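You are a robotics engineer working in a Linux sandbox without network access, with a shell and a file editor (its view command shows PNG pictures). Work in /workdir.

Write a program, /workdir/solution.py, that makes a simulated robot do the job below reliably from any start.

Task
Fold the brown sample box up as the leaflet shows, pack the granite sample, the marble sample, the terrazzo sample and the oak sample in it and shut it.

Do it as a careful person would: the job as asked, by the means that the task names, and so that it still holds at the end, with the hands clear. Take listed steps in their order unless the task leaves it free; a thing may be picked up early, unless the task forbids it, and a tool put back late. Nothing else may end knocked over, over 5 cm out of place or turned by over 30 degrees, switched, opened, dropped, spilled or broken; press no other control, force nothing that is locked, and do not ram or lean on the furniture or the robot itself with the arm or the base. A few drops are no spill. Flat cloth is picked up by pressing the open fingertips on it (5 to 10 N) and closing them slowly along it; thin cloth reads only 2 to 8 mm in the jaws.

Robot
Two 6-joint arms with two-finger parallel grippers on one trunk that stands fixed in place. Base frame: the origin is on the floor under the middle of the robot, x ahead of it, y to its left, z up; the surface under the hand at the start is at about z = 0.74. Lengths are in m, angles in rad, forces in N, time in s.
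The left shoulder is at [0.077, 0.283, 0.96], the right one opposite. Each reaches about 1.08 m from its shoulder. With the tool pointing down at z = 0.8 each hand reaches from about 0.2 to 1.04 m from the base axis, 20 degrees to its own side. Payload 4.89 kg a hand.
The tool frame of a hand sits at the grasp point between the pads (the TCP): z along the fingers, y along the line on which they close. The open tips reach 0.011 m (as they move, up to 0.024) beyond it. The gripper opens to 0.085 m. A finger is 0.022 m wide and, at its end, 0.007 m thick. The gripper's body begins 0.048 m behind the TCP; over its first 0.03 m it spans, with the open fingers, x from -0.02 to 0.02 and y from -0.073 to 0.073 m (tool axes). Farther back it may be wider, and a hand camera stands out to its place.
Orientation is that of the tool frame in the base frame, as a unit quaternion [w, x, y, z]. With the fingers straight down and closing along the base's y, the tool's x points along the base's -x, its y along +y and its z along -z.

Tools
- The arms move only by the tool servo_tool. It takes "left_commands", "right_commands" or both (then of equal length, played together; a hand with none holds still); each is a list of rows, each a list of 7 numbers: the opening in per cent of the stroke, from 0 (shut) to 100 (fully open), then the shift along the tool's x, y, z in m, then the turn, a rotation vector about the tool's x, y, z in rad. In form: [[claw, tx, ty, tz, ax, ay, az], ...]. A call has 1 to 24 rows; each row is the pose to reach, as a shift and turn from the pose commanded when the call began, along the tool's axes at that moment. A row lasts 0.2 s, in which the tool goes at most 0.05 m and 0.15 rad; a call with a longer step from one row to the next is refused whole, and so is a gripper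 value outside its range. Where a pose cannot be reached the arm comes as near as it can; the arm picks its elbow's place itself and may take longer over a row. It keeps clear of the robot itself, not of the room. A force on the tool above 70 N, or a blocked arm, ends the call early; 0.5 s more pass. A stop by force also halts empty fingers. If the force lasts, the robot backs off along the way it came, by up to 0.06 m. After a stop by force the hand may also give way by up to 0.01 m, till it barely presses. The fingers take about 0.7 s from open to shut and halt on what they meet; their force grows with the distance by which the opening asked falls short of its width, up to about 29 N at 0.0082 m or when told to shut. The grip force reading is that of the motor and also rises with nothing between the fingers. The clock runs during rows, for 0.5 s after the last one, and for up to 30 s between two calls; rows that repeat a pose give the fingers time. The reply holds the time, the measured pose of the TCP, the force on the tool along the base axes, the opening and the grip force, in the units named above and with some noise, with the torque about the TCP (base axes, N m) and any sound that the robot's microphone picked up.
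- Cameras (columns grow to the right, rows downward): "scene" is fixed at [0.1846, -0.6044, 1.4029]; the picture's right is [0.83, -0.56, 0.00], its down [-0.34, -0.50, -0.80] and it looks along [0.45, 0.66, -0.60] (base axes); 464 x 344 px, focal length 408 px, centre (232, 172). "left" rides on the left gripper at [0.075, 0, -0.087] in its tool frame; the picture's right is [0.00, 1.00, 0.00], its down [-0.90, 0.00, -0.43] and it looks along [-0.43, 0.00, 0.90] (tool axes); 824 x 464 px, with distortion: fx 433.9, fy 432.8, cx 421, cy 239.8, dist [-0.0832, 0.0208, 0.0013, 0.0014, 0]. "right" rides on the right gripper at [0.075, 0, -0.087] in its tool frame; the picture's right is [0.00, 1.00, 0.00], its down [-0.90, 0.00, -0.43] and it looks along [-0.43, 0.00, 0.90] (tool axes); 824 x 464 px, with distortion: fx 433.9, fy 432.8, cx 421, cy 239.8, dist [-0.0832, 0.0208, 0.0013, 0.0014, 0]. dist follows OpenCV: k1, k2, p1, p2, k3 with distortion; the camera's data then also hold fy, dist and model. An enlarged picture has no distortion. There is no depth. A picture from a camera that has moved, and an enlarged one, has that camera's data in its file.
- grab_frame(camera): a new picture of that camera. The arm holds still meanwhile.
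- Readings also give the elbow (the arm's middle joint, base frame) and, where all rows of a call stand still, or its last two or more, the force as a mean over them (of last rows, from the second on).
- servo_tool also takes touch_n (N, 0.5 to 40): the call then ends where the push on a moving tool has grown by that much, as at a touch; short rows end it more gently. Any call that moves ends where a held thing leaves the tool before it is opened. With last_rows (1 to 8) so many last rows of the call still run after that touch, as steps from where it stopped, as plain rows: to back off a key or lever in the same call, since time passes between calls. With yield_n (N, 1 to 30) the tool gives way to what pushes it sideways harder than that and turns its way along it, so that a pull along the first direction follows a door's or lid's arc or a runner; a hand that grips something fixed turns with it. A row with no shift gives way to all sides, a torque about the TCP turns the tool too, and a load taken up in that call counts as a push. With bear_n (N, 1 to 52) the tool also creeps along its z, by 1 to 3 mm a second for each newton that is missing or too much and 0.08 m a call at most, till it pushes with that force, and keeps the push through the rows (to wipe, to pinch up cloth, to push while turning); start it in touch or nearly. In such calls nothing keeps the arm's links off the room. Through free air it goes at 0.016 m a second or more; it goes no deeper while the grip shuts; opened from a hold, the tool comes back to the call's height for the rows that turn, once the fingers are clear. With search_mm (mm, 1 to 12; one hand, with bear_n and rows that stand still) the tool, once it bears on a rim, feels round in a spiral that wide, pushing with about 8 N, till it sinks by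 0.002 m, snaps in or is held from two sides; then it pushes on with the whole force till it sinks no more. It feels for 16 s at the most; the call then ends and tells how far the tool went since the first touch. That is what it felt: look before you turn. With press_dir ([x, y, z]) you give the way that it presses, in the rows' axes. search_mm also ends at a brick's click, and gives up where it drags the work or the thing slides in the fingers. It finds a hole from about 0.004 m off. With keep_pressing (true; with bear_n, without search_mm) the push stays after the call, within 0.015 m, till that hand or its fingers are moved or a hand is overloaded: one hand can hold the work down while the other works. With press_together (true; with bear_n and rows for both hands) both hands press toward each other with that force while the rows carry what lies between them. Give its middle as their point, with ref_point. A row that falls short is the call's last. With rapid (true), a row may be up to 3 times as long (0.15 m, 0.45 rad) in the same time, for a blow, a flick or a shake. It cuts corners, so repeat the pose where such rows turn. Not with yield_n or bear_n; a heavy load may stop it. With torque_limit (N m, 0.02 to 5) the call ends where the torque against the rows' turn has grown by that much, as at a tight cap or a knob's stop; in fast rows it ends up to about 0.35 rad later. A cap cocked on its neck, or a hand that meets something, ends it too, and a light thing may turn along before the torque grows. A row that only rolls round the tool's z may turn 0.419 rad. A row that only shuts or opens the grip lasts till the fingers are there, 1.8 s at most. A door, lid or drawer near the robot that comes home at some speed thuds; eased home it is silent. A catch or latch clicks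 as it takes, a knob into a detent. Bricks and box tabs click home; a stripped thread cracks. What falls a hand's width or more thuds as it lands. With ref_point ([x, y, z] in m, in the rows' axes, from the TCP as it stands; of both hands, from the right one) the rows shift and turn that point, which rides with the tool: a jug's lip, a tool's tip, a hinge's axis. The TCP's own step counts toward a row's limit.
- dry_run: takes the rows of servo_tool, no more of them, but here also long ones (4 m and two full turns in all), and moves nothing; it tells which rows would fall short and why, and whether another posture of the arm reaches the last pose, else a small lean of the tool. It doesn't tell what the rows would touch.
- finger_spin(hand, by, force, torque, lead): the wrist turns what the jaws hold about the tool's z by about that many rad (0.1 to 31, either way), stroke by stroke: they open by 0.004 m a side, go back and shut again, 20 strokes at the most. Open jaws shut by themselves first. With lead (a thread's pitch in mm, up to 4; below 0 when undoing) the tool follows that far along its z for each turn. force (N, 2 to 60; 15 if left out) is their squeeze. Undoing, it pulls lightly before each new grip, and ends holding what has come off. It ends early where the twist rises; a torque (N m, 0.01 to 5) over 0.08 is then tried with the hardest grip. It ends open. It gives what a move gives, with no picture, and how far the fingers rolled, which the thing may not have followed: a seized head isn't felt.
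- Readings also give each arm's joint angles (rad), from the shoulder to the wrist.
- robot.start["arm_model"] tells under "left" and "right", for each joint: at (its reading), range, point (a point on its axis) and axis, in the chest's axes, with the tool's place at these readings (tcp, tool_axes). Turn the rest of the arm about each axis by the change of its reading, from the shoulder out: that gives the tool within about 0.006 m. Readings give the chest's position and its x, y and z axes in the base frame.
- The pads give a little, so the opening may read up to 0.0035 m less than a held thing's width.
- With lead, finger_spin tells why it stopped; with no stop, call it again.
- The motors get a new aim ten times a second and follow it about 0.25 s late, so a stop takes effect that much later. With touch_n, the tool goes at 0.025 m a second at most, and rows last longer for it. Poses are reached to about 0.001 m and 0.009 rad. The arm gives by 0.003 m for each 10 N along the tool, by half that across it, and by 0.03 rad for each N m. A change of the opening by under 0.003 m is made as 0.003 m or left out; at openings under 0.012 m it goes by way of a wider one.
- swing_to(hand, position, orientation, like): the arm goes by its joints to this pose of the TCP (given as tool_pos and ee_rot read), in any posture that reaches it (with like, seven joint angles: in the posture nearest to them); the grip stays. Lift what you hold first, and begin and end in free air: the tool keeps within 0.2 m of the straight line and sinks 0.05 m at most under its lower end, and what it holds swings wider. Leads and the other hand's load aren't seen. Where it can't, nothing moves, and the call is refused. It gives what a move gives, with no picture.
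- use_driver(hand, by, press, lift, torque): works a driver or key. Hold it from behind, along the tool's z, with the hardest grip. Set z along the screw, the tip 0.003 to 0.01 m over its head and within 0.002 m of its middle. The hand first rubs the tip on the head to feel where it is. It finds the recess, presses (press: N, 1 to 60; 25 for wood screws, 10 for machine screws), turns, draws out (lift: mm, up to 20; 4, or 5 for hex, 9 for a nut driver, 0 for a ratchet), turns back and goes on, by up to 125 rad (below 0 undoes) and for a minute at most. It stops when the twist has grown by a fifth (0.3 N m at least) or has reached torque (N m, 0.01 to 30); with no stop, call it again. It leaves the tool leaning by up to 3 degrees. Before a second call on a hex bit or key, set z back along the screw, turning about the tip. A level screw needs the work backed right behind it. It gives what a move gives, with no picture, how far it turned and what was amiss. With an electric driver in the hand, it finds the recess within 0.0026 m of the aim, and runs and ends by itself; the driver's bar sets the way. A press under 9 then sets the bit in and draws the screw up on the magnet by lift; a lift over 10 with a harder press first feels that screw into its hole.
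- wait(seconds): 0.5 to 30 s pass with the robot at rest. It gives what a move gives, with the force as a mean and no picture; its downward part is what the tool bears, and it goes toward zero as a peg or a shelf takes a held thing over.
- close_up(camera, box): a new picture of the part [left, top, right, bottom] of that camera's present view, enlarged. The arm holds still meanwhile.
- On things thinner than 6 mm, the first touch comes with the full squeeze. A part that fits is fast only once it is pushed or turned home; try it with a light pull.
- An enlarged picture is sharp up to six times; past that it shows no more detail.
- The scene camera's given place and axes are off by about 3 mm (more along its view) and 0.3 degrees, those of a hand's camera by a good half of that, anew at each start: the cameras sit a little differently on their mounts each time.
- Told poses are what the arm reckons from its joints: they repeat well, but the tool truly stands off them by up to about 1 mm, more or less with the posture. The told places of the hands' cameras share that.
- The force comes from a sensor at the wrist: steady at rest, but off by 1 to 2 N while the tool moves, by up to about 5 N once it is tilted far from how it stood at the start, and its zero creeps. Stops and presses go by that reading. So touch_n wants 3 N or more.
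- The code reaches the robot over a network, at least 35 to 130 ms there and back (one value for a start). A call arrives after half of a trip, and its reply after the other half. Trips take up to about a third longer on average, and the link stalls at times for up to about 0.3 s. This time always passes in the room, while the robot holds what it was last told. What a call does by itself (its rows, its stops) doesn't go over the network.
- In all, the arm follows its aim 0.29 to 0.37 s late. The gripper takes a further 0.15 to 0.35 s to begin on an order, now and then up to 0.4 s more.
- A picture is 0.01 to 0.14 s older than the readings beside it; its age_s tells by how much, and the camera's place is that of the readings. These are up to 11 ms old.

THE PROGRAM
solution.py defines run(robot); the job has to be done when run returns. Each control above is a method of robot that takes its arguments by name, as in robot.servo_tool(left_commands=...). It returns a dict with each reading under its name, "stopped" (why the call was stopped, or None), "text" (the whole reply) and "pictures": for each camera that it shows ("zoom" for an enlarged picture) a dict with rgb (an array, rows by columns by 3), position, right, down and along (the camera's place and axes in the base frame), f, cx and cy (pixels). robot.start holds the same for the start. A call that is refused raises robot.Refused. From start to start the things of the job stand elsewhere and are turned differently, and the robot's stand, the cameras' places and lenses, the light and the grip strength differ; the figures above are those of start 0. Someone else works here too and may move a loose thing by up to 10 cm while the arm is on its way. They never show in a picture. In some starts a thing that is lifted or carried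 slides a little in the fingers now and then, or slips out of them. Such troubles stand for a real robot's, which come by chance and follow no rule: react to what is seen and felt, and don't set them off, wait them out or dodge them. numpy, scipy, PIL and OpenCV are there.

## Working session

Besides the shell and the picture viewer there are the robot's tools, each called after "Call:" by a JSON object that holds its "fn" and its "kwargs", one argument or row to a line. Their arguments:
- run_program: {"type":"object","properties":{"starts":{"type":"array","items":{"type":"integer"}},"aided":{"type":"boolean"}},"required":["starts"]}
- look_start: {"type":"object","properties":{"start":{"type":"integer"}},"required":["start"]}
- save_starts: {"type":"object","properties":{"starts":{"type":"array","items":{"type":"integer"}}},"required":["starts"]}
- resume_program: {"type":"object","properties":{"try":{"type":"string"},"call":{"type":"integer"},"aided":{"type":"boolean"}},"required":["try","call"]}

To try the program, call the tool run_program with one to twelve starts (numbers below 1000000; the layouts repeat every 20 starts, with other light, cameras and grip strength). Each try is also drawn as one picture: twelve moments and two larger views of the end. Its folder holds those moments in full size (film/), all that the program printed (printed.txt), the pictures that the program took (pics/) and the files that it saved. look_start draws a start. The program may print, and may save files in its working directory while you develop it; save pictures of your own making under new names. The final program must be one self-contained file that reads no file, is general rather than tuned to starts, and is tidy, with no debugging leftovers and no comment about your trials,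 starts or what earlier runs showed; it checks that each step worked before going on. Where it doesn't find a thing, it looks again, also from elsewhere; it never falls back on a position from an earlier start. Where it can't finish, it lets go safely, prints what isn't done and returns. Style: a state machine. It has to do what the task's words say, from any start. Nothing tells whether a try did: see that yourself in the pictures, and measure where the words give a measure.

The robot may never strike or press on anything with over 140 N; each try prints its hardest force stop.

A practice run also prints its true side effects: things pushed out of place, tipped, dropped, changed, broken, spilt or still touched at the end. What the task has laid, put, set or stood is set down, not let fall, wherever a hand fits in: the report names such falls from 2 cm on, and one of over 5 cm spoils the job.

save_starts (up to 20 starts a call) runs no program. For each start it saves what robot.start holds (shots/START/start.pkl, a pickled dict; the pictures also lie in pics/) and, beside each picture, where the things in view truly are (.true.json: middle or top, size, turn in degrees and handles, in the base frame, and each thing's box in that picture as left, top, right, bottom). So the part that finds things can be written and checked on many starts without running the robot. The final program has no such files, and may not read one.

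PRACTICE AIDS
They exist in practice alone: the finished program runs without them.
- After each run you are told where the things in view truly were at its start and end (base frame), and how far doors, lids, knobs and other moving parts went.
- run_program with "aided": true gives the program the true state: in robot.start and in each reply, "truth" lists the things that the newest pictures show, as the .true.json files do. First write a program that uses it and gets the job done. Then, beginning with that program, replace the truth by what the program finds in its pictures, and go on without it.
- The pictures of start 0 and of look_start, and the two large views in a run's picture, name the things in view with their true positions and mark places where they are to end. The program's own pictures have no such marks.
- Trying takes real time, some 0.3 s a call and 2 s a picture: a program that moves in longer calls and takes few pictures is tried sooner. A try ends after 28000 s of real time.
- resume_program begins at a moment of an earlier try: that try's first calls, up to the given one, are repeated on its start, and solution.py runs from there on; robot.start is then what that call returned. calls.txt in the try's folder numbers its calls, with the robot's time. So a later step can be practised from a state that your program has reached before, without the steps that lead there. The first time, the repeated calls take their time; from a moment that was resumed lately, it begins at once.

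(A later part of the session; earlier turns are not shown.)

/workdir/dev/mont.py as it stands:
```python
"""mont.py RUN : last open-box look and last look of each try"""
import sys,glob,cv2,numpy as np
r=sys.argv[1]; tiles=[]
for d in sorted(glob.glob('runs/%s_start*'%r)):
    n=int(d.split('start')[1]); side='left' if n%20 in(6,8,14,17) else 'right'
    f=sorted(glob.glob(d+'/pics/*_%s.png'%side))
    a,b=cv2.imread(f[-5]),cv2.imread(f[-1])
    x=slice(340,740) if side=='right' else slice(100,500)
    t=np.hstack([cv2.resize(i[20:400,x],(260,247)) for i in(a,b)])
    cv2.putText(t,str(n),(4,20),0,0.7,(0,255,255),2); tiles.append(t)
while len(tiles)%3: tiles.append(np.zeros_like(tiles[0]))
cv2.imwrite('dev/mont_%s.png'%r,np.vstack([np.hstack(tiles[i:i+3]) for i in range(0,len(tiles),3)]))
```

Call:
{"fn": "run_program", "kwargs": {
  "starts": [272,273,274,275,276,277,278,279,282,286,287,290],
  "aided": false
}}

```text
start 272: the program ran to its end; ended at 884 s after 464 calls; force stops 0; side effects: none; picture: runs/066_start272/film.png
truly, at the start (base frame, m): brown sample box middle [0.617, 0.083, 0.741], turned 31.0 degrees; granite sample middle [0.55, 0.474, 0.75], turned 0.0 degrees; brown sample box inside top [0.616, 0.084, 0.743], turned 31.0 degrees; marble sample middle [0.887, 0.3, 0.75], turned 146.0 degrees; terrazzo sample middle [0.574, -0.303, 0.75], turned -126.0 degrees; oak sample middle [0.84, -0.064, 0.75], turned -167.0 degrees; brown sample box left front ear middle [0.575, -0.073, 0.741], turned to -0.0 degrees (shut 90.0, open 0.0); brown sample box right lid wing middle [0.593, 0.326, 0.741], turned to 0.0 degrees (shut 90.0, open 0.0); brown sample box lid middle [0.504, 0.269, 0.741], turned to -0.0 degrees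 (shut 90.0, open 0.0); brown sample box lid flap middle [0.452, 0.356, 0.741], turned to 0.0 degrees (shut 90.0, open 0.0); brown sample box left side middle [0.517, 0.023, 0.741], turned to 0.0 degrees (shut 90.0, open 0.0); brown sample box wall top middle [0.688, -0.036, 0.741], turned to -0.0 degrees (shut 90.0, open 0.0); brown sample box front wall middle [0.674, -0.012, 0.741], turned to -0.0 degrees (shut 90.0, open 0.0); brown sample box inner wall middle [0.703, -0.06, 0.741], turned to -0.0 degrees (shut 90.0, open 0.0); brown sample box back wall middle [0.559, 0.178, 0.741], turned to -0.0 degrees (shut 90.0, open 0.0); brown sample box right back ear middle [0.659, 0.238, 0.741], turned to 0.0 degrees (shut 90.0, open 0.0)
truly, at the end (base frame, m): brown sample box middle [0.631, 0.083, 0.741], turned 33.0 degrees; brown sample box wall top middle [0.676, 0.013, 0.79], turned to 93.4 degrees (shut 90.0, open 0.0); brown sample box left back ear middle [0.532, 0.119, 0.766], turned to 89.5 degrees (shut 90.0, open 0.0); brown sample box left front ear middle [0.623, -0.021, 0.766], turned to 89.6 degrees (shut 90.0, open 0.0); brown sample box lid flap middle [0.672, 0.019, 0.77], turned to 88.8 degrees (shut 90.0, open 0.0); brown sample box back wall middle [0.584, 0.157, 0.766], turned to 89.1 degrees (shut 90.0, open 0.0); brown sample box lid middle [0.628, 0.088, 0.79], turned to 91.1 degrees (shut 90.0, open 0.0); brown sample box front wall middle [0.678, 0.01, 0.766], turned to 89.4 degrees (shut 90.0, open 0.0); brown sample box inner wall middle [0.674, 0.016, 0.766], turned to 85.8 degrees (shut 90.0, open 0.0); brown sample box left lid wing middle [0.556, 0.038, 0.771], turned to 87.8 degrees (shut 90.0, open 0.0); brown sample box left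 side middle [0.554, 0.034, 0.766], turned to 89.6 degrees (shut 90.0, open 0.0); brown sample box right side middle [0.708, 0.133, 0.766], turned to 89.6 degrees (shut 90.0, open 0.0); leaflet middle [1.027, 0.017, 0.873], turned -91.0 degrees
truly, parts that move: brown sample box left front ear turns from 90 (shut) to 0 (open) degrees: -0 at the start, -0.8 to 150.1 on the way, 89.6 at the end; brown sample box right lid wing turns from 90 (shut) to 0 (open) degrees: 0 at the start, -0.3 to 107.1 on the way, 87.8 at the end; brown sample box lid turns from 90 (shut) to 0 (open) degrees: -0 at the start, -0.8 to 91.1 on the way, 91.1 at the end; brown sample box lid flap turns from 90 (shut) to 0 (open) degrees: 0 at the start, 0 to 107.1 on the way, 88.8 at the end; brown sample box left side turns from 90 (shut) to 0 (open) degrees: 0 at the start, 0 to 134.6 on the way, 89.6 at the end; brown sample box wall top turns from 90 (shut) to 0 (open) degrees: -0 at the start, -0 to 94.9 on the way, 93.4 at the end; brown sample box front wall turns from 90 (shut) to 0 (open) degrees: -0 at the start, -0.2 to 90.8 on the way, 89.4 at the end; brown sample box inner wall turns from 90 (shut) to 0 (open) degrees: -0 at the start, -0 to 121.6 on the way, 85.8 at the end
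raise_sides: the edge slipped off the finger

start 273: the program ran to its end; ended at 961 s after 535 calls; force stops 0; side effects: none; picture: runs/066_start273/film.png
truly, at the start (base frame, m): brown sample box middle [0.445, -0.104, 0.741], turned -15.0 degrees; granite sample middle [0.381, 0.316, 0.75], turned -129.0 degrees; brown sample box inside top [0.446, -0.103, 0.743], turned -15.0 degrees; marble sample middle [0.67, 0.317, 0.75], turned 123.0 degrees; terrazzo sample middle [0.695, -0.446, 0.75], turned -169.0 degrees; oak sample middle [0.63, -0.218, 0.75], turned 149.0 degrees; brown sample box right lid wing middle [0.606, 0.081, 0.741], turned to 0.0 degrees (shut 90.0, open 0.0); brown sample box lid flap middle [0.529, 0.203, 0.741], turned to 0.0 degrees (shut 90.0, open 0.0); brown sample box right front ear middle [0.528, -0.243, 0.741], turned to -0.0 degrees (shut 90.0, open 0.0); brown sample box lid middle [0.502, 0.105, 0.741], turned to 0.0 degrees (shut 90.0, open 0.0); brown sample box inner wall middle [0.402, -0.265, 0.741], turned to -0.0 degrees (shut 90.0, open 0.0); brown sample box wall top middle [0.409, -0.238, 0.741], turned to -0.0 degrees (shut 90.0, open 0.0); brown sample box front wall middle [0.416, -0.212, 0.741], turned to -0.0 degrees (shut 90.0, open 0.0); brown sample box right back ear middle [0.586, -0.028, 0.741], turned to 0.0 degrees (shut 90.0, open 0.0); brown sample box right side middle [0.557, -0.135, 0.741], turned to 0.0 degrees (shut 90.0, open 0.0); brown sample box left lid wing middle [0.401, 0.136, 0.741], turned to 0.0 degrees (shut 90.0, open 0.0)
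truly, at the end (base frame, m): brown sample box middle [0.445, -0.093, 0.741], turned -16.0 degrees; brown sample box wall top middle [0.422, -0.173, 0.79], turned to 93.2 degrees (shut 90.0, open 0.0); brown sample box left back ear middle [0.407, 0.005, 0.766], turned to 89.5 degrees (shut 90.0, open 0.0); brown sample box left front ear middle [0.362, -0.155, 0.766], turned to 89.6 degrees (shut 90.0, open 0.0); brown sample box lid flap middle [0.424, -0.166, 0.77], turned to 88.7 degrees (shut 90.0, open 0.0); brown sample box back wall middle [0.47, -0.009, 0.766], turned to 88.8 degrees (shut 90.0, open 0.0); brown sample box lid middle [0.447, -0.087, 0.79], turned to 91.2 degrees (shut 90.0, open 0.0); brown sample box front wall middle [0.421, -0.176, 0.766], turned to 89.4 degrees (shut 90.0, open 0.0); brown sample box inner wall middle [0.423, -0.169, 0.766], turned to 85.9 degrees (shut 90.0, open 0.0); brown sample box left lid wing middle [0.362, -0.066, 0.771], turned to 87.8 degrees (shut 90.0, open 0.0); brown sample box left side middle [0.357, -0.067, 0.766], turned to 89.5 degrees (shut 90.0, open 0.0); brown sample box right lid wing middle [0.53, -0.115, 0.771], turned to 87.8 degrees (shut 90.0, open 0.0); brown sample box right side middle [0.533, -0.119, 0.766], turned to 89.6 degrees (shut 90.0, open 0.0)
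truly, parts that move: brown sample box right lid wing turns from 90 (shut) to 0 (open) degrees: 0 at the start, 0 to 107.7 on the way, 87.8 at the end; brown sample box lid flap turns from 90 (shut) to 0 (open) degrees: 0 at the start, 0 to 106.7 on the way, 88.7 at the end; brown sample box right front ear turns from 90 (shut) to 0 (open) degrees: -0 at the start, -0.2 to 154 on the way, 89.6 at the end; brown sample box lid turns from 90 (shut) to 0 (open) degrees: 0 at the start, -0.8 to 91.2 on the way, 91.2 at the end; brown sample box inner wall turns from 90 (shut) to 0 (open) degrees: -0 at the start, -0 to 121.4 on the way, 85.9 at the end; brown sample box wall top turns from 90 (shut) to 0 (open) degrees: -0 at the start, -0 to 95 on the way, 93.2 at the end; brown sample box front wall turns from 90 (shut) to 0 (open) degrees: -0 at the start, -0.2 to 90.7 on the way, 89.4 at the end; brown sample box right back ear turns from 90 (shut) to 0 (open) degrees: 0 at the start, -0.4 to 147.8 on the way, 89.6 at the end
raise_sides: the edge slipped off the finger
roll_front: a limit of the arm's reach was met
roll_front: a limit of the arm's reach was met

start 274: the program ran to its end; ended at 845 s after 456 calls; force stops 0; side effects: none; picture: runs/066_start274/film.png
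truly, at the start (base frame, m): brown sample box middle [0.559, -0.06, 0.741], turned -166.0 degrees; granite sample middle [0.629, 0.382, 0.75], turned 55.0 degrees; brown sample box inside top [0.559, -0.062, 0.743], turned -166.0 degrees; marble sample middle [0.842, 0.247, 0.75], turned -103.0 degrees; terrazzo sample middle [0.652, -0.485, 0.75], turned 113.0 degrees; oak sample middle [0.799, -0.125, 0.75], turned -113.0 degrees; brown sample box lid flap middle [0.633, -0.37, 0.741], turned to 0.0 degrees (shut 90.0, open 0.0); brown sample box left lid wing middle [0.713, -0.249, 0.741], turned to 0.0 degrees (shut 90.0, open 0.0); brown sample box lid middle [0.61, -0.271, 0.741], turned to 0.0 degrees (shut 90.0, open 0.0); brown sample box right lid wing middle [0.507, -0.299, 0.741], turned to 0.0 degrees (shut 90.0, open 0.0); brown sample box left back ear middle [0.697, -0.14, 0.741], turned to 0.0 degrees (shut 90.0, open 0.0); brown sample box inner wall middle [0.519, 0.102, 0.741], turned to 0.0 degrees (shut 90.0, open 0.0); brown sample box back wall middle [0.585, -0.168, 0.741], turned to -0.0 degrees (shut 90.0, open 0.0); brown sample box wall top middle [0.526, 0.075, 0.741], turned to -0.0 degrees (shut 90.0, open 0.0); brown sample box front wall middle [0.532, 0.048, 0.741], turned to -0.0 degrees (shut 90.0, open 0.0); brown sample box left front ear middle [0.645, 0.077, 0.741], turned to -0.0 degrees (shut 90.0, open 0.0)
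truly, at the end (base frame, m): brown sample box middle [0.561, -0.057, 0.741], turned -165.0 degrees; brown sample box wall top middle [0.54, 0.024, 0.79], turned to 92.5 degrees (shut 90.0, open 0.0); brown sample box right back ear middle [0.521, -0.154, 0.766], turned to 89.5 degrees (shut 90.0, open 0.0); brown sample box right front ear middle [0.479, 0.008, 0.766], turned to 89.6 degrees (shut 90.0, open 0.0); brown sample box lid flap middle [0.542, 0.016, 0.77], turned to 87.8 degrees (shut 90.0, open 0.0); brown sample box back wall middle [0.584, -0.141, 0.766], turned to 88.1 degrees (shut 90.0, open 0.0); brown sample box front wall middle [0.539, 0.027, 0.766], turned to 89.4 degrees (shut 90.0, open 0.0); brown sample box lid middle [0.563, -0.063, 0.79], turned to 92.0 degrees (shut 90.0, open 0.0); brown sample box inner wall middle [0.541, 0.02, 0.766], turned to 86.7 degrees (shut 90.0, open 0.0); brown sample box right lid wing middle [0.477, -0.083, 0.771], turned to 87.8 degrees (shut 90.0, open 0.0); brown sample box right side middle [0.473, -0.08, 0.766], turned to 89.5 degrees (shut 90.0, open 0.0); brown sample box left lid wing middle [0.647, -0.038, 0.771], turned to 87.8 degrees (shut 90.0, open 0.0); brown sample box left side middle [0.65, -0.033, 0.766], turned to 89.4 degrees (shut 90.0, open 0.0)
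truly, parts that move: brown sample box lid flap turns from 90 (shut) to 0 (open) degrees: 0 at the start, 0 to 106.2 on the way, 87.8 at the end; brown sample box left lid wing turns from 90 (shut) to 0 (open) degrees: 0 at the start, -0.8 to 107.7 on the way, 87.8 at the end; brown sample box lid turns from 90 (shut) to 0 (open) degrees: 0 at the start, -0.9 to 92 on the way, 92 at the end; brown sample box right lid wing turns from 90 (shut) to 0 (open) degrees: 0 at the start, -0.2 to 106.9 on the way, 87.8 at the end; brown sample box left back ear turns from 90 (shut) to 0 (open) degrees: 0 at the start, -0.4 to 148.7 on the way, 89.5 at the end; brown sample box inner wall turns from 90 (shut) to 0 (open) degrees: 0 at the start, 0 to 121.8 on the way, 86.7 at the end; brown sample box back wall turns from 90 (shut) to 0 (open) degrees: -0 at the start, -1.3 to 90.5 on the way, 88.1 at the end; brown sample box wall top turns from 90 (shut) to 0 (open) degrees: -0 at the start, -0 to 94.3 on the way, 92.5 at the end

start 275: the program ran to its end; ended at 850 s after 451 calls; force stops 0; side effects: none; picture: runs/066_start275/film.png
truly, at the start (base frame, m): brown sample box middle [0.665, 0.019, 0.741], turned 5.0 degrees; granite sample middle [0.643, 0.416, 0.75], turned 177.0 degrees; brown sample box inside top [0.665, 0.021, 0.743], turned 5.0 degrees; marble sample middle [0.775, 0.371, 0.75], turned 29.0 degrees; terrazzo sample middle [0.836, -0.179, 0.75], turned -43.0 degrees; oak sample middle [0.754, -0.315, 0.75], turned -129.0 degrees; brown sample box lid flap middle [0.636, 0.337, 0.741], turned to 0.0 degrees (shut 90.0, open 0.0); brown sample box lid middle [0.645, 0.235, 0.741], turned to 0.0 degrees (shut 90.0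, open 0.0); brown sample box inner wall middle [0.68, -0.147, 0.741], turned to -0.0 degrees (shut 90.0, open 0.0); brown sample box left front ear middle [0.56, -0.103, 0.741], turned to -0.0 degrees (shut 90.0, open 0.0); brown sample box right lid wing middle [0.75, 0.248, 0.741], turned to 0.0 degrees (shut 90.0, open 0.0); brown sample box wall top middle [0.678, -0.119, 0.741], turned to -0.0 degrees (shut 90.0, open 0.0); brown sample box left lid wing middle [0.539, 0.229, 0.741], turned to 0.0 degrees (shut 90.0, open 0.0); brown sample box front wall middle [0.675, -0.092, 0.741], turned to -0.0 degrees (shut 90.0, open 0.0); brown sample box back wall middle [0.655, 0.13, 0.741], turned to -0.0 degrees (shut 90.0, open 0.0); brown sample box right back ear middle [0.77, 0.14, 0.741], turned to 0.0 degrees (shut 90.0, open 0.0)
truly, at the end (base frame, m): brown sample box middle [0.669, 0.02, 0.741], turned 8.0 degrees; brown sample box wall top middle [0.68, -0.063, 0.79], turned to 92.8 degrees (shut 90.0, open 0.0); brown sample box left front ear middle [0.618, -0.071, 0.766], turned to 89.6 degrees (shut 90.0, open 0.0); brown sample box left back ear middle [0.594, 0.094, 0.766], turned to 89.6 degrees (shut 90.0, open 0.0); brown sample box lid flap middle [0.679, -0.056, 0.77], turned to 90.1 degrees (shut 90.0, open 0.0); brown sample box front wall middle [0.68, -0.066, 0.766], turned to 89.4 degrees (shut 90.0, open 0.0); brown sample box back wall middle [0.658, 0.106, 0.766], turned to 89.9 degrees (shut 90.0, open 0.0); brown sample box inner wall middle [0.679, -0.059, 0.766], turned to 86.3 degrees (shut 90.0, open 0.0); brown sample box lid middle [0.668, 0.025, 0.791], turned to 90.1 degrees (shut 90.0, open 0.0); brown sample box left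 lid wing middle [0.582, 0.01, 0.772], turned to 87.8 degrees (shut 90.0, open 0.0); brown sample box left side middle [0.578, 0.008, 0.766], turned to 89.6 degrees (shut 90.0, open 0.0); brown sample box right side middle [0.76, 0.032, 0.766], turned to 89.5 degrees (shut 90.0, open 0.0); leaflet middle [0.981, 0.118, 0.873], turned -76.0 degrees
truly, parts that move: brown sample box lid flap turns from 90 (shut) to 0 (open) degrees: 0 at the start, 0 to 111.7 on the way, 90.1 at the end; brown sample box lid turns from 90 (shut) to 0 (open) degrees: 0 at the start, -0.8 to 90.1 on the way, 90.1 at the end; brown sample box inner wall turns from 90 (shut) to 0 (open) degrees: -0 at the start, -0 to 121.9 on the way, 86.3 at the end; brown sample box left front ear turns from 90 (shut) to 0 (open) degrees: -0 at the start, -0 to 152.4 on the way, 89.6 at the end; brown sample box right lid wing turns from 90 (shut) to 0 (open) degrees: 0 at the start, -0.7 to 107.6 on the way, 87.8 at the end; brown sample box wall top turns from 90 (shut) to 0 (open) degrees: -0 at the start, -0 to 94.6 on the way, 92.8 at the end; brown sample box left lid wing turns from 90 (shut) to 0 (open) degrees: 0 at the start, -1 to 107.6 on the way, 87.8 at the end; brown sample box front wall turns from 90 (shut) to 0 (open) degrees: -0 at the start, -0.2 to 90.8 on the way, 89.4 at the end

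start 276: the program ran to its end; ended at 841 s after 450 calls; force stops 0; side effects: none; picture: runs/066_start276/film.png
truly, at the start (base frame, m): brown sample box middle [0.535, -0.033, 0.741], turned 4.0 degrees; granite sample middle [0.609, 0.339, 0.75], turned -3.0 degrees; brown sample box inside top [0.535, -0.032, 0.743], turned 4.0 degrees; marble sample middle [0.678, 0.249, 0.75], turned 40.0 degrees; terrazzo sample middle [0.556, -0.441, 0.75], turned -10.0 degrees; oak sample middle [0.608, -0.315, 0.75], turned 70.0 degrees; brown sample box right lid wing middle [0.625, 0.194, 0.741], turned to 0.0 degrees (shut 90.0, open 0.0); brown sample box right back ear middle [0.643, 0.085, 0.741], turned to 0.0 degrees (shut 90.0, open 0.0); brown sample box lid middle [0.519, 0.183, 0.741], turned to 0.0 degrees (shut 90.0, open 0.0); brown sample box lid flap middle [0.512, 0.284, 0.741], turned to 0.0 degrees (shut 90.0, open 0.0); brown sample box back wall middle [0.527, 0.078, 0.741], turned to -0.0 degrees (shut 90.0, open 0.0); brown sample box inner wall middle [0.547, -0.2, 0.741], turned to 0.0 degrees (shut 90.0, open 0.0); brown sample box wall top middle [0.545, -0.172, 0.741], turned to -0.0 degrees (shut 90.0, open 0.0); brown sample box front wall middle [0.543, -0.144, 0.741], turned to -0.0 degrees (shut 90.0, open 0.0); brown sample box left lid wing middle [0.413, 0.179, 0.741], turned to 0.0 degrees (shut 90.0, open 0.0); brown sample box right side middle [0.651, -0.025, 0.741], turned to 0.0 degrees (shut 90.0, open 0.0)
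truly, at the end (base frame, m): brown sample box middle [0.535, -0.039, 0.741], turned 4.0 degrees; brown sample box wall top middle [0.542, -0.122, 0.79], turned to 93.1 degrees (shut 90.0, open 0.0); brown sample box left back ear middle [0.465, 0.039, 0.766], turned to 90.6 degrees (shut 90.0, open 0.0); brown sample box left front ear middle [0.48, -0.127, 0.766], turned to 89.6 degrees (shut 90.0, open 0.0); brown sample box lid flap middle [0.541, -0.115, 0.771], turned to 88.7 degrees (shut 90.0, open 0.0); brown sample box lid middle [0.535, -0.033, 0.791], turned to 91.1 degrees (shut 90.0, open 0.0); brown sample box back wall middle [0.529, 0.048, 0.766], turned to 88.7 degrees (shut 90.0, open 0.0); brown sample box front wall middle [0.542, -0.126, 0.766], turned to 89.4 degrees (shut 90.0, open 0.0); brown sample box inner wall middle [0.542, -0.118, 0.766], turned to 86.0 degrees (shut 90.0, open 0.0); brown sample box left lid wing middle [0.448, -0.043, 0.772], turned to 87.8 degrees (shut 90.0, open 0.0); brown sample box left side middle [0.444, -0.046, 0.766], turned to 89.6 degrees (shut 90.0, open 0.0); brown sample box right lid wing middle [0.623, -0.029, 0.772], turned to 87.8 degrees (shut 90.0, open 0.0); brown sample box right side middle [0.627, -0.032, 0.766], turned to 89.5 degrees (shut 90.0, open 0.0)
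truly, parts that move: brown sample box right lid wing turns from 90 (shut) to 0 (open) degrees: 0 at the start, 0 to 108 on the way, 87.8 at the end; brown sample box right back ear turns from 90 (shut) to 0 (open) degrees: 0 at the start, -0.3 to 151.4 on the way, 89.5 at the end; brown sample box lid turns from 90 (shut) to 0 (open) degrees: 0 at the start, -0.9 to 91.1 on the way, 91.1 at the end; brown sample box lid flap turns from 90 (shut) to 0 (open) degrees: 0 at the start, 0 to 107.2 on the way, 88.7 at the end; brown sample box back wall turns from 90 (shut) to 0 (open) degrees: -0 at the start, -1.6 to 90.5 on the way, 88.7 at the end; brown sample box inner wall turns from 90 (shut) to 0 (open) degrees: 0 at the start, 0 to 122.5 on the way, 86 at the end; brown sample box wall top turns from 90 (shut) to 0 (open) degrees: -0 at the start, -0 to 95 on the way, 93.1 at the end; brown sample box front wall turns from 90 (shut) to 0 (open) degrees: -0 at the start, -0.2 to 90.7 on the way, 89.4 at the end

start 277: the program ran to its end; ended at 857 s after 460 calls; force stops 0; side effects: none; picture: runs/066_start277/film.png
truly, at the start (base frame, m): brown sample box middle [0.63, 0.002, 0.741], turned -163.0 degrees; granite sample middle [0.765, 0.195, 0.75], turned 144.0 degrees; brown sample box inside top [0.631, 0.001, 0.743], turned -163.0 degrees; marble sample middle [0.612, 0.372, 0.75], turned -81.0 degrees; terrazzo sample middle [0.89, -0.47, 0.75], turned -19.0 degrees; oak sample middle [0.614, -0.459, 0.75], turned 104.0 degrees; brown sample box lid flap middle [0.721, -0.303, 0.741], turned to 0.0 degrees (shut 90.0, open 0.0); brown sample box right lid wing middle [0.591, -0.239, 0.741], turned to 0.0 degrees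 (shut 90.0, open 0.0); brown sample box lid middle [0.692, -0.206, 0.741], turned to 0.0 degrees (shut 90.0, open 0.0); brown sample box inner wall middle [0.583, 0.162, 0.741], turned to 0.0 degrees (shut 90.0, open 0.0); brown sample box wall top middle [0.591, 0.136, 0.741], turned to -0.0 degrees (shut 90.0, open 0.0); brown sample box front wall middle [0.599, 0.109, 0.741], turned to -0.0 degrees (shut 90.0, open 0.0); brown sample box right front ear middle [0.487, 0.077, 0.741], turned to -0.0 degrees (shut 90.0, open 0.0); brown sample box left lid wing middle [0.795, -0.179, 0.741], turned to 0.0 degrees (shut 90.0, open 0.0); brown sample box left front ear middle [0.71, 0.143, 0.741], turned to -0.0 degrees (shut 90.0, open 0.0); brown sample box right side middle [0.519, -0.031, 0.741], turned to 0.0 degrees (shut 90.0, open 0.0)
truly, at the end (base frame, m): brown sample box middle [0.634, 0.009, 0.741], turned -165.0 degrees; brown sample box wall top middle [0.613, 0.089, 0.79], turned to 92.0 degrees (shut 90.0, open 0.0); brown sample box right back ear middle [0.594, -0.088, 0.766], turned to 89.7 degrees (shut 90.0, open 0.0); brown sample box right front ear middle [0.552, 0.073, 0.766], turned to 89.6 degrees (shut 90.0, open 0.0); brown sample box lid flap middle [0.614, 0.082, 0.771], turned to 90.4 degrees (shut 90.0, open 0.0); brown sample box back wall middle [0.656, -0.075, 0.766], turned to 90.1 degrees (shut 90.0, open 0.0); brown sample box front wall middle [0.612, 0.092, 0.766], turned to 89.4 degrees (shut 90.0, open 0.0); brown sample box lid middle [0.635, 0.004, 0.791], turned to 89.8 degrees (shut 90.0, open 0.0); brown sample box inner wall middle [0.614, 0.086, 0.766], turned to 87.1 degrees (shut 90.0, open 0.0); brown sample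 box right lid wing middle [0.55, -0.016, 0.772], turned to 87.8 degrees (shut 90.0, open 0.0); brown sample box right side middle [0.546, -0.015, 0.766], turned to 89.6 degrees (shut 90.0, open 0.0); brown sample box left lid wing middle [0.719, 0.03, 0.772], turned to 87.7 degrees (shut 90.0, open 0.0); brown sample box left side middle [0.723, 0.032, 0.766], turned to 89.4 degrees (shut 90.0, open 0.0); leaflet middle [0.998, -0.147, 0.873], turned -78.0 degrees
truly, parts that move: brown sample box lid flap turns from 90 (shut) to 0 (open) degrees: 0 at the start, 0 to 113.6 on the way, 90.4 at the end; brown sample box right lid wing turns from 90 (shut) to 0 (open) degrees: 0 at the start, -0.2 to 107.6 on the way, 87.8 at the end; brown sample box lid turns from 90 (shut) to 0 (open) degrees: 0 at the start, -0.8 to 89.8 on the way, 89.8 at the end; brown sample box inner wall turns from 90 (shut) to 0 (open) degrees: 0 at the start, 0 to 122.7 on the way, 87.1 at the end; brown sample box wall top turns from 90 (shut) to 0 (open) degrees: -0 at the start, -0 to 93.9 on the way, 92 at the end; brown sample box front wall turns from 90 (shut) to 0 (open) degrees: -0 at the start, -0.2 to 90.8 on the way, 89.4 at the end; brown sample box right front ear turns from 90 (shut) to 0 (open) degrees: -0 at the start, -0 to 150.5 on the way, 89.6 at the end; brown sample box left lid wing turns from 90 (shut) to 0 (open) degrees: 0 at the start, -0.8 to 107.7 on the way, 87.7 at the end

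start 278: the program ran to its end; ended at 865 s after 452 calls; force stops 0; side effects: none; picture: runs/066_start278/film.png
truly, at the start (base frame, m): brown sample box middle [0.617, 0.007, 0.741], turned 12.0 degrees; granite sample middle [0.823, 0.177, 0.75], turned 167.0 degrees; brown sample box inside top [0.616, 0.009, 0.743], turned 12.0 degrees; marble sample middle [0.735, 0.444, 0.75], turned -49.0 degrees; terrazzo sample middle [0.871, -0.227, 0.75], turned -165.0 degrees; oak sample middle [0.644, -0.389, 0.75], turned -165.0 degrees; brown sample box inner wall middle [0.65, -0.156, 0.741], turned to -0.0 degrees (shut 90.0, open 0.0); brown sample box wall top middle [0.644, -0.129, 0.741], turned to -0.0 degrees (shut 90.0, open 0.0); brown sample box left front ear middle [0.525, -0.126, 0.741], turned to -0.0 degrees (shut 90.0, open 0.0); brown sample box front wall middle [0.639, -0.102, 0.741], turned to -0.0 degrees (shut 90.0, open 0.0); brown sample box right lid wing middle [0.676, 0.245, 0.741], turned to 0.0 degrees (shut 90.0, open 0.0); brown sample box lid middle [0.573, 0.22, 0.741], turned to 0.0 degrees (shut 90.0, open 0.0); brown sample box back wall middle [0.594, 0.116, 0.741], turned to -0.0 degrees (shut 90.0, open 0.0); brown sample box right back ear middle [0.708, 0.139, 0.741], turned to 0.0 degrees (shut 90.0, open 0.0); brown sample box lid flap middle [0.553, 0.32, 0.741], turned to 0.0 degrees (shut 90.0, open 0.0); brown sample box left lid wing middle [0.469, 0.202, 0.741], turned to 0.0 degrees (shut 90.0, open 0.0)
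truly, at the end (base frame, m): brown sample box middle [0.626, 0.005, 0.741], turned 12.0 degrees; brown sample box wall top middle [0.642, -0.076, 0.79], turned to 93.2 degrees (shut 90.0, open 0.0); brown sample box left back ear middle [0.546, 0.074, 0.766], turned to 89.5 degrees (shut 90.0, open 0.0); brown sample box lid flap middle [0.641, -0.069, 0.77], turned to 88.3 degrees (shut 90.0, open 0.0); brown sample box back wall middle [0.608, 0.091, 0.766], turned to 88.5 degrees (shut 90.0, open 0.0); brown sample box lid middle [0.624, 0.011, 0.791], turned to 91.5 degrees (shut 90.0, open 0.0); brown sample box front wall middle [0.643, -0.08, 0.766], turned to 89.4 degrees (shut 90.0, open 0.0); brown sample box inner wall middle [0.642, -0.073, 0.766], turned to 86.0 degrees (shut 90.0, open 0.0); brown sample box left lid wing middle [0.539, -0.009, 0.772], turned to 87.8 degrees (shut 90.0, open 0.0); brown sample box left side middle [0.536, -0.013, 0.766], turned to 89.8 degrees (shut 90.0, open 0.0); brown sample box right lid wing middle [0.711, 0.026, 0.772], turned to 87.8 degrees (shut 90.0, open 0.0); brown sample box right side middle [0.715, 0.024, 0.766], turned to 89.5 degrees (shut 90.0, open 0.0)
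truly, parts that move: brown sample box inner wall turns from 90 (shut) to 0 (open) degrees: -0 at the start, -0 to 121.6 on the way, 86 at the end; brown sample box wall top turns from 90 (shut) to 0 (open) degrees: -0 at the start, -0 to 95 on the way, 93.2 at the end; brown sample box left front ear turns from 90 (shut) to 0 (open) degrees: -0 at the start, -0 to 151.8 on the way, 89.6 at the end; brown sample box front wall turns from 90 (shut) to 0 (open) degrees: -0 at the start, -0.2 to 90.8 on the way, 89.4 at the end; brown sample box right lid wing turns from 90 (shut) to 0 (open) degrees: 0 at the start, -0.4 to 107.3 on the way, 87.8 at the end; brown sample box lid turns from 90 (shut) to 0 (open) degrees: 0 at the start, -0.8 to 91.5 on the way, 91.5 at the end; brown sample box back wall turns from 90 (shut) to 0 (open) degrees: -0 at the start, -1.5 to 90.5 on the way, 88.5 at the end; brown sample box right back ear turns from 90 (shut) to 0 (open) degrees: 0 at the start, -0.8 to 150.2 on the way, 89.5 at the end

start 279: the program ran to its end; ended at 848 s after 452 calls; force stops 0; side effects: none; picture: runs/066_start279/film.png
truly, at the start (base frame, m): brown sample box middle [0.548, -0.14, 0.741], turned -24.0 degrees; granite sample middle [0.794, 0.298, 0.75], turned -153.0 degrees; brown sample box inside top [0.548, -0.138, 0.743], turned -24.0 degrees; marble sample middle [0.619, 0.326, 0.75], turned -8.0 degrees; terrazzo sample middle [0.61, -0.545, 0.75], turned 61.0 degrees; oak sample middle [0.749, -0.39, 0.75], turned 137.0 degrees; brown sample box left lid wing middle [0.542, 0.105, 0.741], turned to 0.0 degrees (shut 90.0, open 0.0); brown sample box lid middle [0.638, 0.058, 0.741], turned to 0.0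 degrees (shut 90.0, open 0.0); brown sample box left back ear middle [0.488, 0.009, 0.741], turned to 0.0 degrees (shut 90.0, open 0.0); brown sample box back wall middle [0.594, -0.038, 0.741], turned to -0.0 degrees (shut 90.0, open 0.0); brown sample box lid flap middle [0.68, 0.151, 0.741], turned to 0.0 degrees (shut 90.0, open 0.0); brown sample box right front ear middle [0.607, -0.29, 0.741], turned to -0.0 degrees (shut 90.0, open 0.0); brown sample box wall top middle [0.49, -0.266, 0.741], turned to -0.0 degrees (shut 90.0, open 0.0); brown sample box front wall middle [0.502, -0.241, 0.741], turned to -0.0 degrees (shut 90.0, open 0.0); brown sample box right side middle [0.653, -0.188, 0.741], turned to 0.0 degrees (shut 90.0, open 0.0); brown sample box inner wall middle [0.479, -0.291, 0.741], turned to -0.0 degrees (shut 90.0, open 0.0)
truly, at the end (base frame, m): brown sample box middle [0.552, -0.142, 0.741], turned -25.0 degrees; brown sample box wall top middle [0.517, -0.218, 0.79], turned to 92.6 degrees (shut 90.0, open 0.0); brown sample box left back ear middle [0.528, -0.039, 0.766], turned to 89.6 degrees (shut 90.0, open 0.0); brown sample box left front ear middle [0.46, -0.192, 0.766], turned to 89.6 degrees (shut 90.0, open 0.0); brown sample box lid flap middle [0.52, -0.211, 0.77], turned to 89.5 degrees (shut 90.0, open 0.0); brown sample box back wall middle [0.588, -0.063, 0.766], turned to 89.5 degrees (shut 90.0, open 0.0); brown sample box front wall middle [0.516, -0.221, 0.766], turned to 89.4 degrees (shut 90.0, open 0.0); brown sample box lid middle [0.554, -0.137, 0.79], turned to 90.6 degrees (shut 90.0, open 0.0); brown sample box inner wall middle [0.519, -0.214, 0.766], turned to 86.6 degrees (shut 90.0, open 0.0);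 brown sample box left lid wing middle [0.473, -0.104, 0.771], turned to 87.8 degrees (shut 90.0, open 0.0); brown sample box left side middle [0.468, -0.104, 0.766], turned to 89.5 degrees (shut 90.0, open 0.0); brown sample box right side middle [0.635, -0.18, 0.766], turned to 89.6 degrees (shut 90.0, open 0.0); leaflet middle [0.873, 0.007, 0.873], turned -99.0 degrees
truly, parts that move: brown sample box left lid wing turns from 90 (shut) to 0 (open) degrees: 0 at the start, -0.6 to 107.4 on the way, 87.8 at the end; brown sample box lid turns from 90 (shut) to 0 (open) degrees: 0 at the start, -2.4 to 90.6 on the way, 90.6 at the end; brown sample box left back ear turns from 90 (shut) to 0 (open) degrees: 0 at the start, 0 to 152.4 on the way, 89.6 at the end; brown sample box back wall turns from 90 (shut) to 0 (open) degrees: -0 at the start, -1.5 to 90.5 on the way, 89.5 at the end; brown sample box lid flap turns from 90 (shut) to 0 (open) degrees: 0 at the start, 0 to 109.7 on the way, 89.5 at the end; brown sample box right front ear turns from 90 (shut) to 0 (open) degrees: -0 at the start, -0.3 to 151.8 on the way, 89.6 at the end; brown sample box wall top turns from 90 (shut) to 0 (open) degrees: -0 at the start, -0.1 to 94.4 on the way, 92.6 at the end; brown sample box front wall turns from 90 (shut) to 0 (open) degrees: -0 at the start, -0.2 to 90.8 on the way, 89.4 at the end

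start 282: the program ran to its end; ended at 925 s after 474 calls; force stops 0; side effects: none; picture: runs/066_start282/film.png
truly, at the start (base frame, m): brown sample box middle [0.639, 0.069, 0.741], turned -7.0 degrees; granite sample middle [0.89, 0.255, 0.75], turned 39.0 degrees; brown sample box inside top [0.64, 0.071, 0.743], turned -7.0 degrees; marble sample middle [0.704, 0.469, 0.75], turned -118.0 degrees; terrazzo sample middle [0.87, -0.113, 0.75], turned -143.0 degrees; oak sample middle [0.733, -0.385, 0.75], turned -162.0 degrees; brown sample box lid flap middle [0.679, 0.386, 0.741], turned to 0.0 degrees (shut 90.0, open 0.0); brown sample box lid middle [0.666, 0.285, 0.741], turned to 0.0 degrees (shut 90.0, open 0.0); brown sample box right lid wing middle [0.772, 0.275, 0.741], turned to 0.0 degrees (shut 90.0, open 0.0); brown sample box inner wall middle [0.619, -0.096, 0.741], turned to 0.0 degrees (shut 90.0, open 0.0); brown sample box left lid wing middle [0.561, 0.301, 0.741], turned to 0.0 degrees (shut 90.0, open 0.0); brown sample box wall top middle [0.622, -0.069, 0.741], turned to -0.0 degrees (shut 90.0, open 0.0); brown sample box back wall middle [0.653, 0.18, 0.741], turned to -0.0 degrees (shut 90.0, open 0.0); brown sample box front wall middle [0.626, -0.041, 0.741], turned to -0.0 degrees (shut 90.0, open 0.0); brown sample box right back ear middle [0.768, 0.165, 0.741], turned to 0.0 degrees (shut 90.0, open 0.0); brown sample box right front ear middle [0.741, -0.057, 0.741], turned to -0.0 degrees (shut 90.0, open 0.0)
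truly, at the end (base frame, m): brown sample box middle [0.664, 0.066, 0.741], turned -7.0 degrees; brown sample box wall top middle [0.654, -0.017, 0.79], turned to 92.1 degrees (shut 90.0, open 0.0); brown sample box left back ear middle [0.61, 0.157, 0.766], turned to 89.5 degrees (shut 90.0, open 0.0); brown sample box left front ear middle [0.592, -0.009, 0.766], turned to 89.6 degrees (shut 90.0, open 0.0); brown sample box lid flap middle [0.655, -0.009, 0.771], turned to 89.1 degrees (shut 90.0, open 0.0); brown sample box back wall middle [0.675, 0.152, 0.766], turned to 89.0 degrees (shut 90.0, open 0.0); brown sample box lid middle [0.665, 0.072, 0.791], turned to 90.9 degrees (shut 90.0, open 0.0); brown sample box front wall middle [0.653, -0.02, 0.766], turned to 89.4 degrees (shut 90.0, open 0.0); brown sample box inner wall middle [0.654, -0.013, 0.766], turned to 87.0 degrees (shut 90.0, open 0.0); brown sample box left lid wing middle [0.577, 0.079, 0.772], turned to 87.8 degrees (shut 90.0, open 0.0); brown sample box left side middle [0.573, 0.077, 0.766], turned to 89.6 degrees (shut 90.0, open 0.0); brown sample box right side middle [0.755, 0.055, 0.766], turned to 89.4 degrees (shut 90.0, open 0.0)
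truly, parts that move: brown sample box lid flap turns from 90 (shut) to 0 (open) degrees: 0 at the start, 0 to 107.4 on the way, 89.1 at the end; brown sample box lid turns from 90 (shut) to 0 (open) degrees: 0 at the start, -0.9 to 90.9 on the way, 90.9 at the end; brown sample box right lid wing turns from 90 (shut) to 0 (open) degrees: 0 at the start, 0 to 107.4 on the way, 87.7 at the end; brown sample box inner wall turns from 90 (shut) to 0 (open) degrees: 0 at the start, 0 to 122.6 on the way, 87 at the end; brown sample box left lid wing turns from 90 (shut) to 0 (open) degrees: 0 at the start, -0.1 to 107.3 on the way, 87.8 at the end; brown sample box wall top turns from 90 (shut) to 0 (open) degrees: -0 at the start, -0 to 94 on the way, 92.1 at the end; brown sample box back wall turns from 90 (shut) to 0 (open) degrees: -0 at the start, -1.3 to 90.5 on the way, 89 at the end; brown sample box front wall turns from 90 (shut) to 0 (open) degrees: -0 at the start, -0.2 to 90.8 on the way, 89.4 at the end

start 286: the program ran to its end; ended at 864 s after 453 calls; force stops 0; side effects: none; picture: runs/066_start286/film.png
truly, at the start (base frame, m): brown sample box middle [0.562, 0.185, 0.741], turned 141.0 degrees; granite sample middle [0.683, 0.487, 0.75], turned -27.0 degrees; brown sample box inside top [0.56, 0.183, 0.743], turned 141.0 degrees; marble sample middle [0.77, 0.336, 0.75], turned 165.0 degrees; terrazzo sample middle [0.867, -0.32, 0.75], turned -26.0 degrees; oak sample middle [0.59, -0.308, 0.75], turned 62.0 degrees; brown sample box left lid wing middle [0.504, -0.053, 0.741], turned to 0.0 degrees (shut 90.0, open 0.0); brown sample box front wall middle [0.632, 0.271, 0.741], turned to -0.0 degrees (shut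 90.0, open 0.0); brown sample box wall top middle [0.65, 0.292, 0.741], turned to -0.0 degrees (shut 90.0, open 0.0); brown sample box right front ear middle [0.543, 0.345, 0.741], turned to -0.0 degrees (shut 90.0, open 0.0); brown sample box inner wall middle [0.667, 0.314, 0.741], turned to -0.0 degrees (shut 90.0, open 0.0); brown sample box left back ear middle [0.581, 0.026, 0.741], turned to 0.0 degrees (shut 90.0, open 0.0); brown sample box lid flap middle [0.36, -0.062, 0.741], turned to 0.0 degrees (shut 90.0, open 0.0); brown sample box lid middle [0.424, 0.017, 0.741], turned to -0.0 degrees (shut 90.0, open 0.0); brown sample box right side middle [0.472, 0.258, 0.741], turned to 0.0 degrees (shut 90.0, open 0.0); brown sample box left front ear middle [0.723, 0.198, 0.741], turned to -0.0 degrees (shut 90.0, open 0.0)
truly, at the end (base frame, m): brown sample box middle [0.58, 0.184, 0.741], turned 143.0 degrees; brown sample box wall top middle [0.631, 0.251, 0.79], turned to 93.1 degrees (shut 90.0, open 0.0); brown sample box right back ear middle [0.479, 0.157, 0.766], turned to 89.5 degrees (shut 90.0, open 0.0); brown sample box right front ear middle [0.581, 0.288, 0.766], turned to 89.6 degrees (shut 90.0, open 0.0); brown sample box lid flap middle [0.626, 0.245, 0.77], turned to 89.1 degrees (shut 90.0, open 0.0); brown sample box back wall middle [0.528, 0.115, 0.766], turned to 89.2 degrees (shut 90.0, open 0.0); brown sample box front wall middle [0.633, 0.253, 0.766], turned to 89.4 degrees (shut 90.0, open 0.0); brown sample box lid middle [0.577, 0.18, 0.79], turned to 90.9 degrees (shut 90.0, open 0.0); brown sample box inner wall middle [0.629, 0.248, 0.766], turned to 86.0 degrees (shut 90.0, open 0.0); brown sample box right lid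 wing middle [0.509, 0.235, 0.771], turned to 87.8 degrees (shut 90.0, open 0.0); brown sample box right side middle [0.507, 0.24, 0.766], turned to 89.5 degrees (shut 90.0, open 0.0); brown sample box left lid wing middle [0.649, 0.129, 0.771], turned to 87.8 degrees (shut 90.0, open 0.0); brown sample box left side middle [0.653, 0.129, 0.766], turned to 89.5 degrees (shut 90.0, open 0.0)
truly, parts that move: brown sample box left lid wing turns from 90 (shut) to 0 (open) degrees: 0 at the start, 0 to 107.3 on the way, 87.8 at the end; brown sample box front wall turns from 90 (shut) to 0 (open) degrees: -0 at the start, -0.2 to 90.8 on the way, 89.4 at the end; brown sample box wall top turns from 90 (shut) to 0 (open) degrees: -0 at the start, -0.3 to 95 on the way, 93.1 at the end; brown sample box right front ear turns from 90 (shut) to 0 (open) degrees: -0 at the start, -2.3 to 149.2 on the way, 89.6 at the end; brown sample box inner wall turns from 90 (shut) to 0 (open) degrees: -0 at the start, -0 to 122.7 on the way, 86 at the end; brown sample box left back ear turns from 90 (shut) to 0 (open) degrees: 0 at the start, 0 to 151.6 on the way, 89.6 at the end; brown sample box lid flap turns from 90 (shut) to 0 (open) degrees: 0 at the start, 0 to 109.1 on the way, 89.1 at the end; brown sample box lid turns from 90 (shut) to 0 (open) degrees: -0 at the start, -0.9 to 90.9 on the way, 90.9 at the end

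start 287: the program ran to its end; ended at 900 s after 456 calls; force stops 0; side effects: none; picture: runs/066_start287/film.png
truly, at the start (base frame, m): brown sample box middle [0.631, -0.108, 0.741], turned 27.0 degrees; granite sample middle [0.787, 0.292, 0.75], turned 24.0 degrees; brown sample box inside top [0.63, -0.107, 0.743], turned 27.0 degrees; marble sample middle [0.829, -0.052, 0.75], turned 49.0 degrees; terrazzo sample middle [0.832, -0.277, 0.75], turned -136.0 degrees; oak sample middle [0.699, -0.516, 0.75], turned 137.0 degrees; brown sample box right lid wing middle [0.625, 0.136, 0.741], turned to 0.0 degrees (shut 90.0, open 0.0); brown sample box right back ear middle [0.684, 0.043, 0.741], turned to 0.0 degrees (shut 90.0, open 0.0); brown sample box lid middle [0.532, 0.086, 0.741], turned to -0.0 degrees (shut 90.0, open 0.0); brown sample box back wall middle [0.58, -0.009, 0.741], turned to -0.0 degrees (shut 90.0, open 0.0); brown sample box lid flap middle [0.486, 0.176, 0.741], turned to 0.0 degrees (shut 90.0, open 0.0); brown sample box left front ear middle [0.578, -0.261, 0.741], turned to -0.0 degrees (shut 90.0, open 0.0); brown sample box left lid wing middle [0.436, 0.04, 0.741], turned to 0.0 degrees (shut 90.0, open 0.0); brown sample box right side middle [0.734, -0.055, 0.741], turned to 0.0 degrees (shut 90.0, open 0.0); brown sample box left side middle [0.527, -0.161, 0.741], turned to 0.0 degrees (shut 90.0, open 0.0); brown sample box left back ear middle [0.477, -0.062, 0.741], turned to 0.0 degrees (shut 90.0, open 0.0)
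truly, at the end (base frame, m): brown sample box middle [0.642, -0.113, 0.741], turned 24.0 degrees; brown sample box wall top middle [0.676, -0.189, 0.79], turned to 93.1 degrees (shut 90.0, open 0.0); brown sample box left back ear middle [0.549, -0.063, 0.766], turned to 89.6 degrees (shut 90.0, open 0.0); brown sample box left front ear middle [0.619, -0.214, 0.766], turned to 89.6 degrees (shut 90.0, open 0.0); brown sample box lid flap middle [0.673, -0.182, 0.771], turned to 89.6 degrees (shut 90.0, open 0.0); brown sample box back wall middle [0.606, -0.034, 0.766], turned to 89.5 degrees (shut 90.0, open 0.0); brown sample box lid middle [0.64, -0.108, 0.791], turned to 90.4 degrees (shut 90.0, open 0.0); brown sample box front wall middle [0.678, -0.192, 0.766], turned to 89.4 degrees (shut 90.0, open 0.0); brown sample box inner wall middle [0.675, -0.185, 0.766], turned to 86.1 degrees (shut 90.0, open 0.0); brown sample box left lid wing middle [0.561, -0.147, 0.772], turned to 87.8 degrees (shut 90.0, open 0.0); brown sample box left side middle [0.558, -0.15, 0.766], turned to 89.9 degrees (shut 90.0, open 0.0); brown sample box right lid wing middle [0.721, -0.075, 0.772], turned to 87.8 degrees (shut 90.0, open 0.0); brown sample box right side middle [0.725, -0.075, 0.766], turned to 89.5 degrees (shut 90.0, open 0.0); leaflet middle [0.995, -0.121, 0.873], turned -89.0 degrees
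truly, parts that move: brown sample box right lid wing turns from 90 (shut) to 0 (open) degrees: 0 at the start, 0 to 107.9 on the way, 87.8 at the end; brown sample box right back ear turns from 90 (shut) to 0 (open) degrees: 0 at the start, -0.2 to 150.1 on the way, 89.6 at the end; brown sample box lid turns from 90 (shut) to 0 (open) degrees: -0 at the start, -0.8 to 90.4 on the way, 90.4 at the end; brown sample box back wall turns from 90 (shut) to 0 (open) degrees: -0 at the start, -1.5 to 90.5 on the way, 89.5 at the end; brown sample box lid flap turns from 90 (shut) to 0 (open) degrees: 0 at the start, 0 to 106.4 on the way, 89.6 at the end; brown sample box left front ear turns from 90 (shut) to 0 (open) degrees: -0 at the start, -0.3 to 151 on the way, 89.6 at the end; brown sample box left lid wing turns from 90 (shut) to 0 (open) degrees: 0 at the start, -0.9 to 107 on the way, 87.8 at the end; brown sample box right side turns from 90 (shut) to 0 (open) degrees: 0 at the start, 0 to 133.9 on the way, 89.5 at the end

start 290: the program ran to its end; ended at 872 s after 469 calls; force stops 0; side effects: none; picture: runs/066_start290/film.png
truly, at the start (base frame, m): brown sample box middle [0.533, 0.113, 0.741], turned 1.0 degrees; granite sample middle [0.465, 0.487, 0.75], turned -16.0 degrees; brown sample box inside top [0.533, 0.114, 0.743], turned 1.0 degrees; marble sample middle [0.653, 0.515, 0.75], turned -96.0 degrees; terrazzo sample middle [0.693, -0.159, 0.75], turned -68.0 degrees; oak sample middle [0.397, -0.23, 0.75], turned -10.0 degrees; brown sample box right lid wing middle [0.635, 0.335, 0.741], turned to 0.0 degrees (shut 90.0, open 0.0); brown sample box lid flap middle [0.528, 0.431, 0.741], turned to 0.0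 degrees (shut 90.0, open 0.0); brown sample box lid middle [0.529, 0.33, 0.741], turned to 0.0 degrees (shut 90.0, open 0.0); brown sample box right back ear middle [0.647, 0.225, 0.741], turned to 0.0 degrees (shut 90.0, open 0.0); brown sample box back wall middle [0.531, 0.224, 0.741], turned to -0.0 degrees (shut 90.0, open 0.0); brown sample box inner wall middle [0.536, -0.054, 0.741], turned to -0.0 degrees (shut 90.0, open 0.0); brown sample box wall top middle [0.535, -0.027, 0.741], turned to -0.0 degrees (shut 90.0, open 0.0); leaflet middle [0.809, 0.163, 0.873], turned -102.0 degrees; brown sample box front wall middle [0.535, 0.001, 0.741], turned to -0.0 degrees (shut 90.0, open 0.0); brown sample box left lid wing middle [0.423, 0.331, 0.741], turned to 0.0 degrees (shut 90.0, open 0.0)
truly, at the end (base frame, m): brown sample box middle [0.543, 0.109, 0.741], turned 2.0 degrees; brown sample box wall top middle [0.546, 0.026, 0.79], turned to 92.9 degrees (shut 90.0, open 0.0); brown sample box left back ear middle [0.475, 0.19, 0.766], turned to 89.5 degrees (shut 90.0, open 0.0); brown sample box left front ear middle [0.484, 0.023, 0.766], turned to 89.6 degrees (shut 90.0, open 0.0); brown sample box lid flap middle [0.546, 0.034, 0.771], turned to 88.5 degrees (shut 90.0, open 0.0); brown sample box back wall middle [0.539, 0.196, 0.766], turned to 88.5 degrees (shut 90.0, open 0.0); brown sample box lid middle [0.543, 0.115, 0.791], turned to 91.3 degrees (shut 90.0, open 0.0); brown sample box front wall middle [0.547, 0.023, 0.766], turned to 89.4 degrees (shut 90.0, open 0.0); brown sample box inner wall middle [0.546, 0.03, 0.766], turned to 86.3 degrees (shut 90.0, open 0.0); brown sample box left lid wing middle [0.455, 0.109, 0.772],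 turned to 87.8 degrees (shut 90.0, open 0.0); brown sample box left side middle [0.451, 0.105, 0.766], turned to 89.6 degrees (shut 90.0, open 0.0); brown sample box right lid wing middle [0.63, 0.116, 0.772], turned to 87.8 degrees (shut 90.0, open 0.0); brown sample box right side middle [0.635, 0.113, 0.766], turned to 89.5 degrees (shut 90.0, open 0.0); leaflet middle [0.809, 0.163, 0.873], turned -102.0 degrees
truly, parts that move: brown sample box right lid wing turns from 90 (shut) to 0 (open) degrees: 0 at the start, 0 to 107.3 on the way, 87.8 at the end; brown sample box lid flap turns from 90 (shut) to 0 (open) degrees: 0 at the start, 0 to 106.8 on the way, 88.5 at the end; brown sample box lid turns from 90 (shut) to 0 (open) degrees: 0 at the start, -0.9 to 91.3 on the way, 91.3 at the end; brown sample box right back ear turns from 90 (shut) to 0 (open) degrees: 0 at the start, -0.2 to 151.4 on the way, 89.5 at the end; brown sample box back wall turns from 90 (shut) to 0 (open) degrees: -0 at the start, -1.5 to 90.5 on the way, 88.5 at the end; brown sample box inner wall turns from 90 (shut) to 0 (open) degrees: -0 at the start, -0 to 121.9 on the way, 86.3 at the end; brown sample box wall top turns from 90 (shut) to 0 (open) degrees: -0 at the start, -0 to 94.7 on the way, 92.9 at the end; brown sample box front wall turns from 90 (shut) to 0 (open) degrees: -0 at the start, -0.2 to 90.8 on the way, 89.4 at the end
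```

```bash
cd /workdir; cmp solution.py dev/final_v2.py && echo same; for d in runs/066_start*; do echo "$d: $(cat $d/printed.txt | tr '\n' '|' | cut -c1-200)"; done; python3 dev/mont.py 066; python3 -c "
import cv2; i=cv2.imread('dev/mont_066.png'); cv2.imwrite('dev/mont_066s.png',cv2.resize(i,None,fx=.75,fy=.75,interpolation=cv2.INTER_AREA))"; grep -l "roll_front: a limit" runs/*/log.txt runs/*/printed.txt; ls -d runs/*_start* | awk -F'start' '$2%20==13' | tr '\n' ' '
```

```text
same
runs/066_start272: raise_sides: the edge slipped off the finger|
runs/066_start273: raise_sides: the edge slipped off the finger|roll_front: a limit of the arm's reach was met|roll_front: a limit of the arm's reach was met|
runs/066_start274: 
runs/066_start275: 
runs/066_start276: 
runs/066_start277: 
runs/066_start278: 
runs/066_start279: 
runs/066_start282: 
runs/066_start286: 
runs/066_start287: 
runs/066_start290: 
runs/066_start273/printed.txt
runs/012_start13 runs/036_start113 runs/039_start153 runs/047_start193 runs/050_start193 runs/051_start193 runs/052_start193 runs/053_start193 runs/054_start193 runs/056_start193 runs/057_start233 runs/058_start233 runs/059_start233 runs/060_start233 runs/061_start233 runs/061_start253 runs/066_start273 
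```

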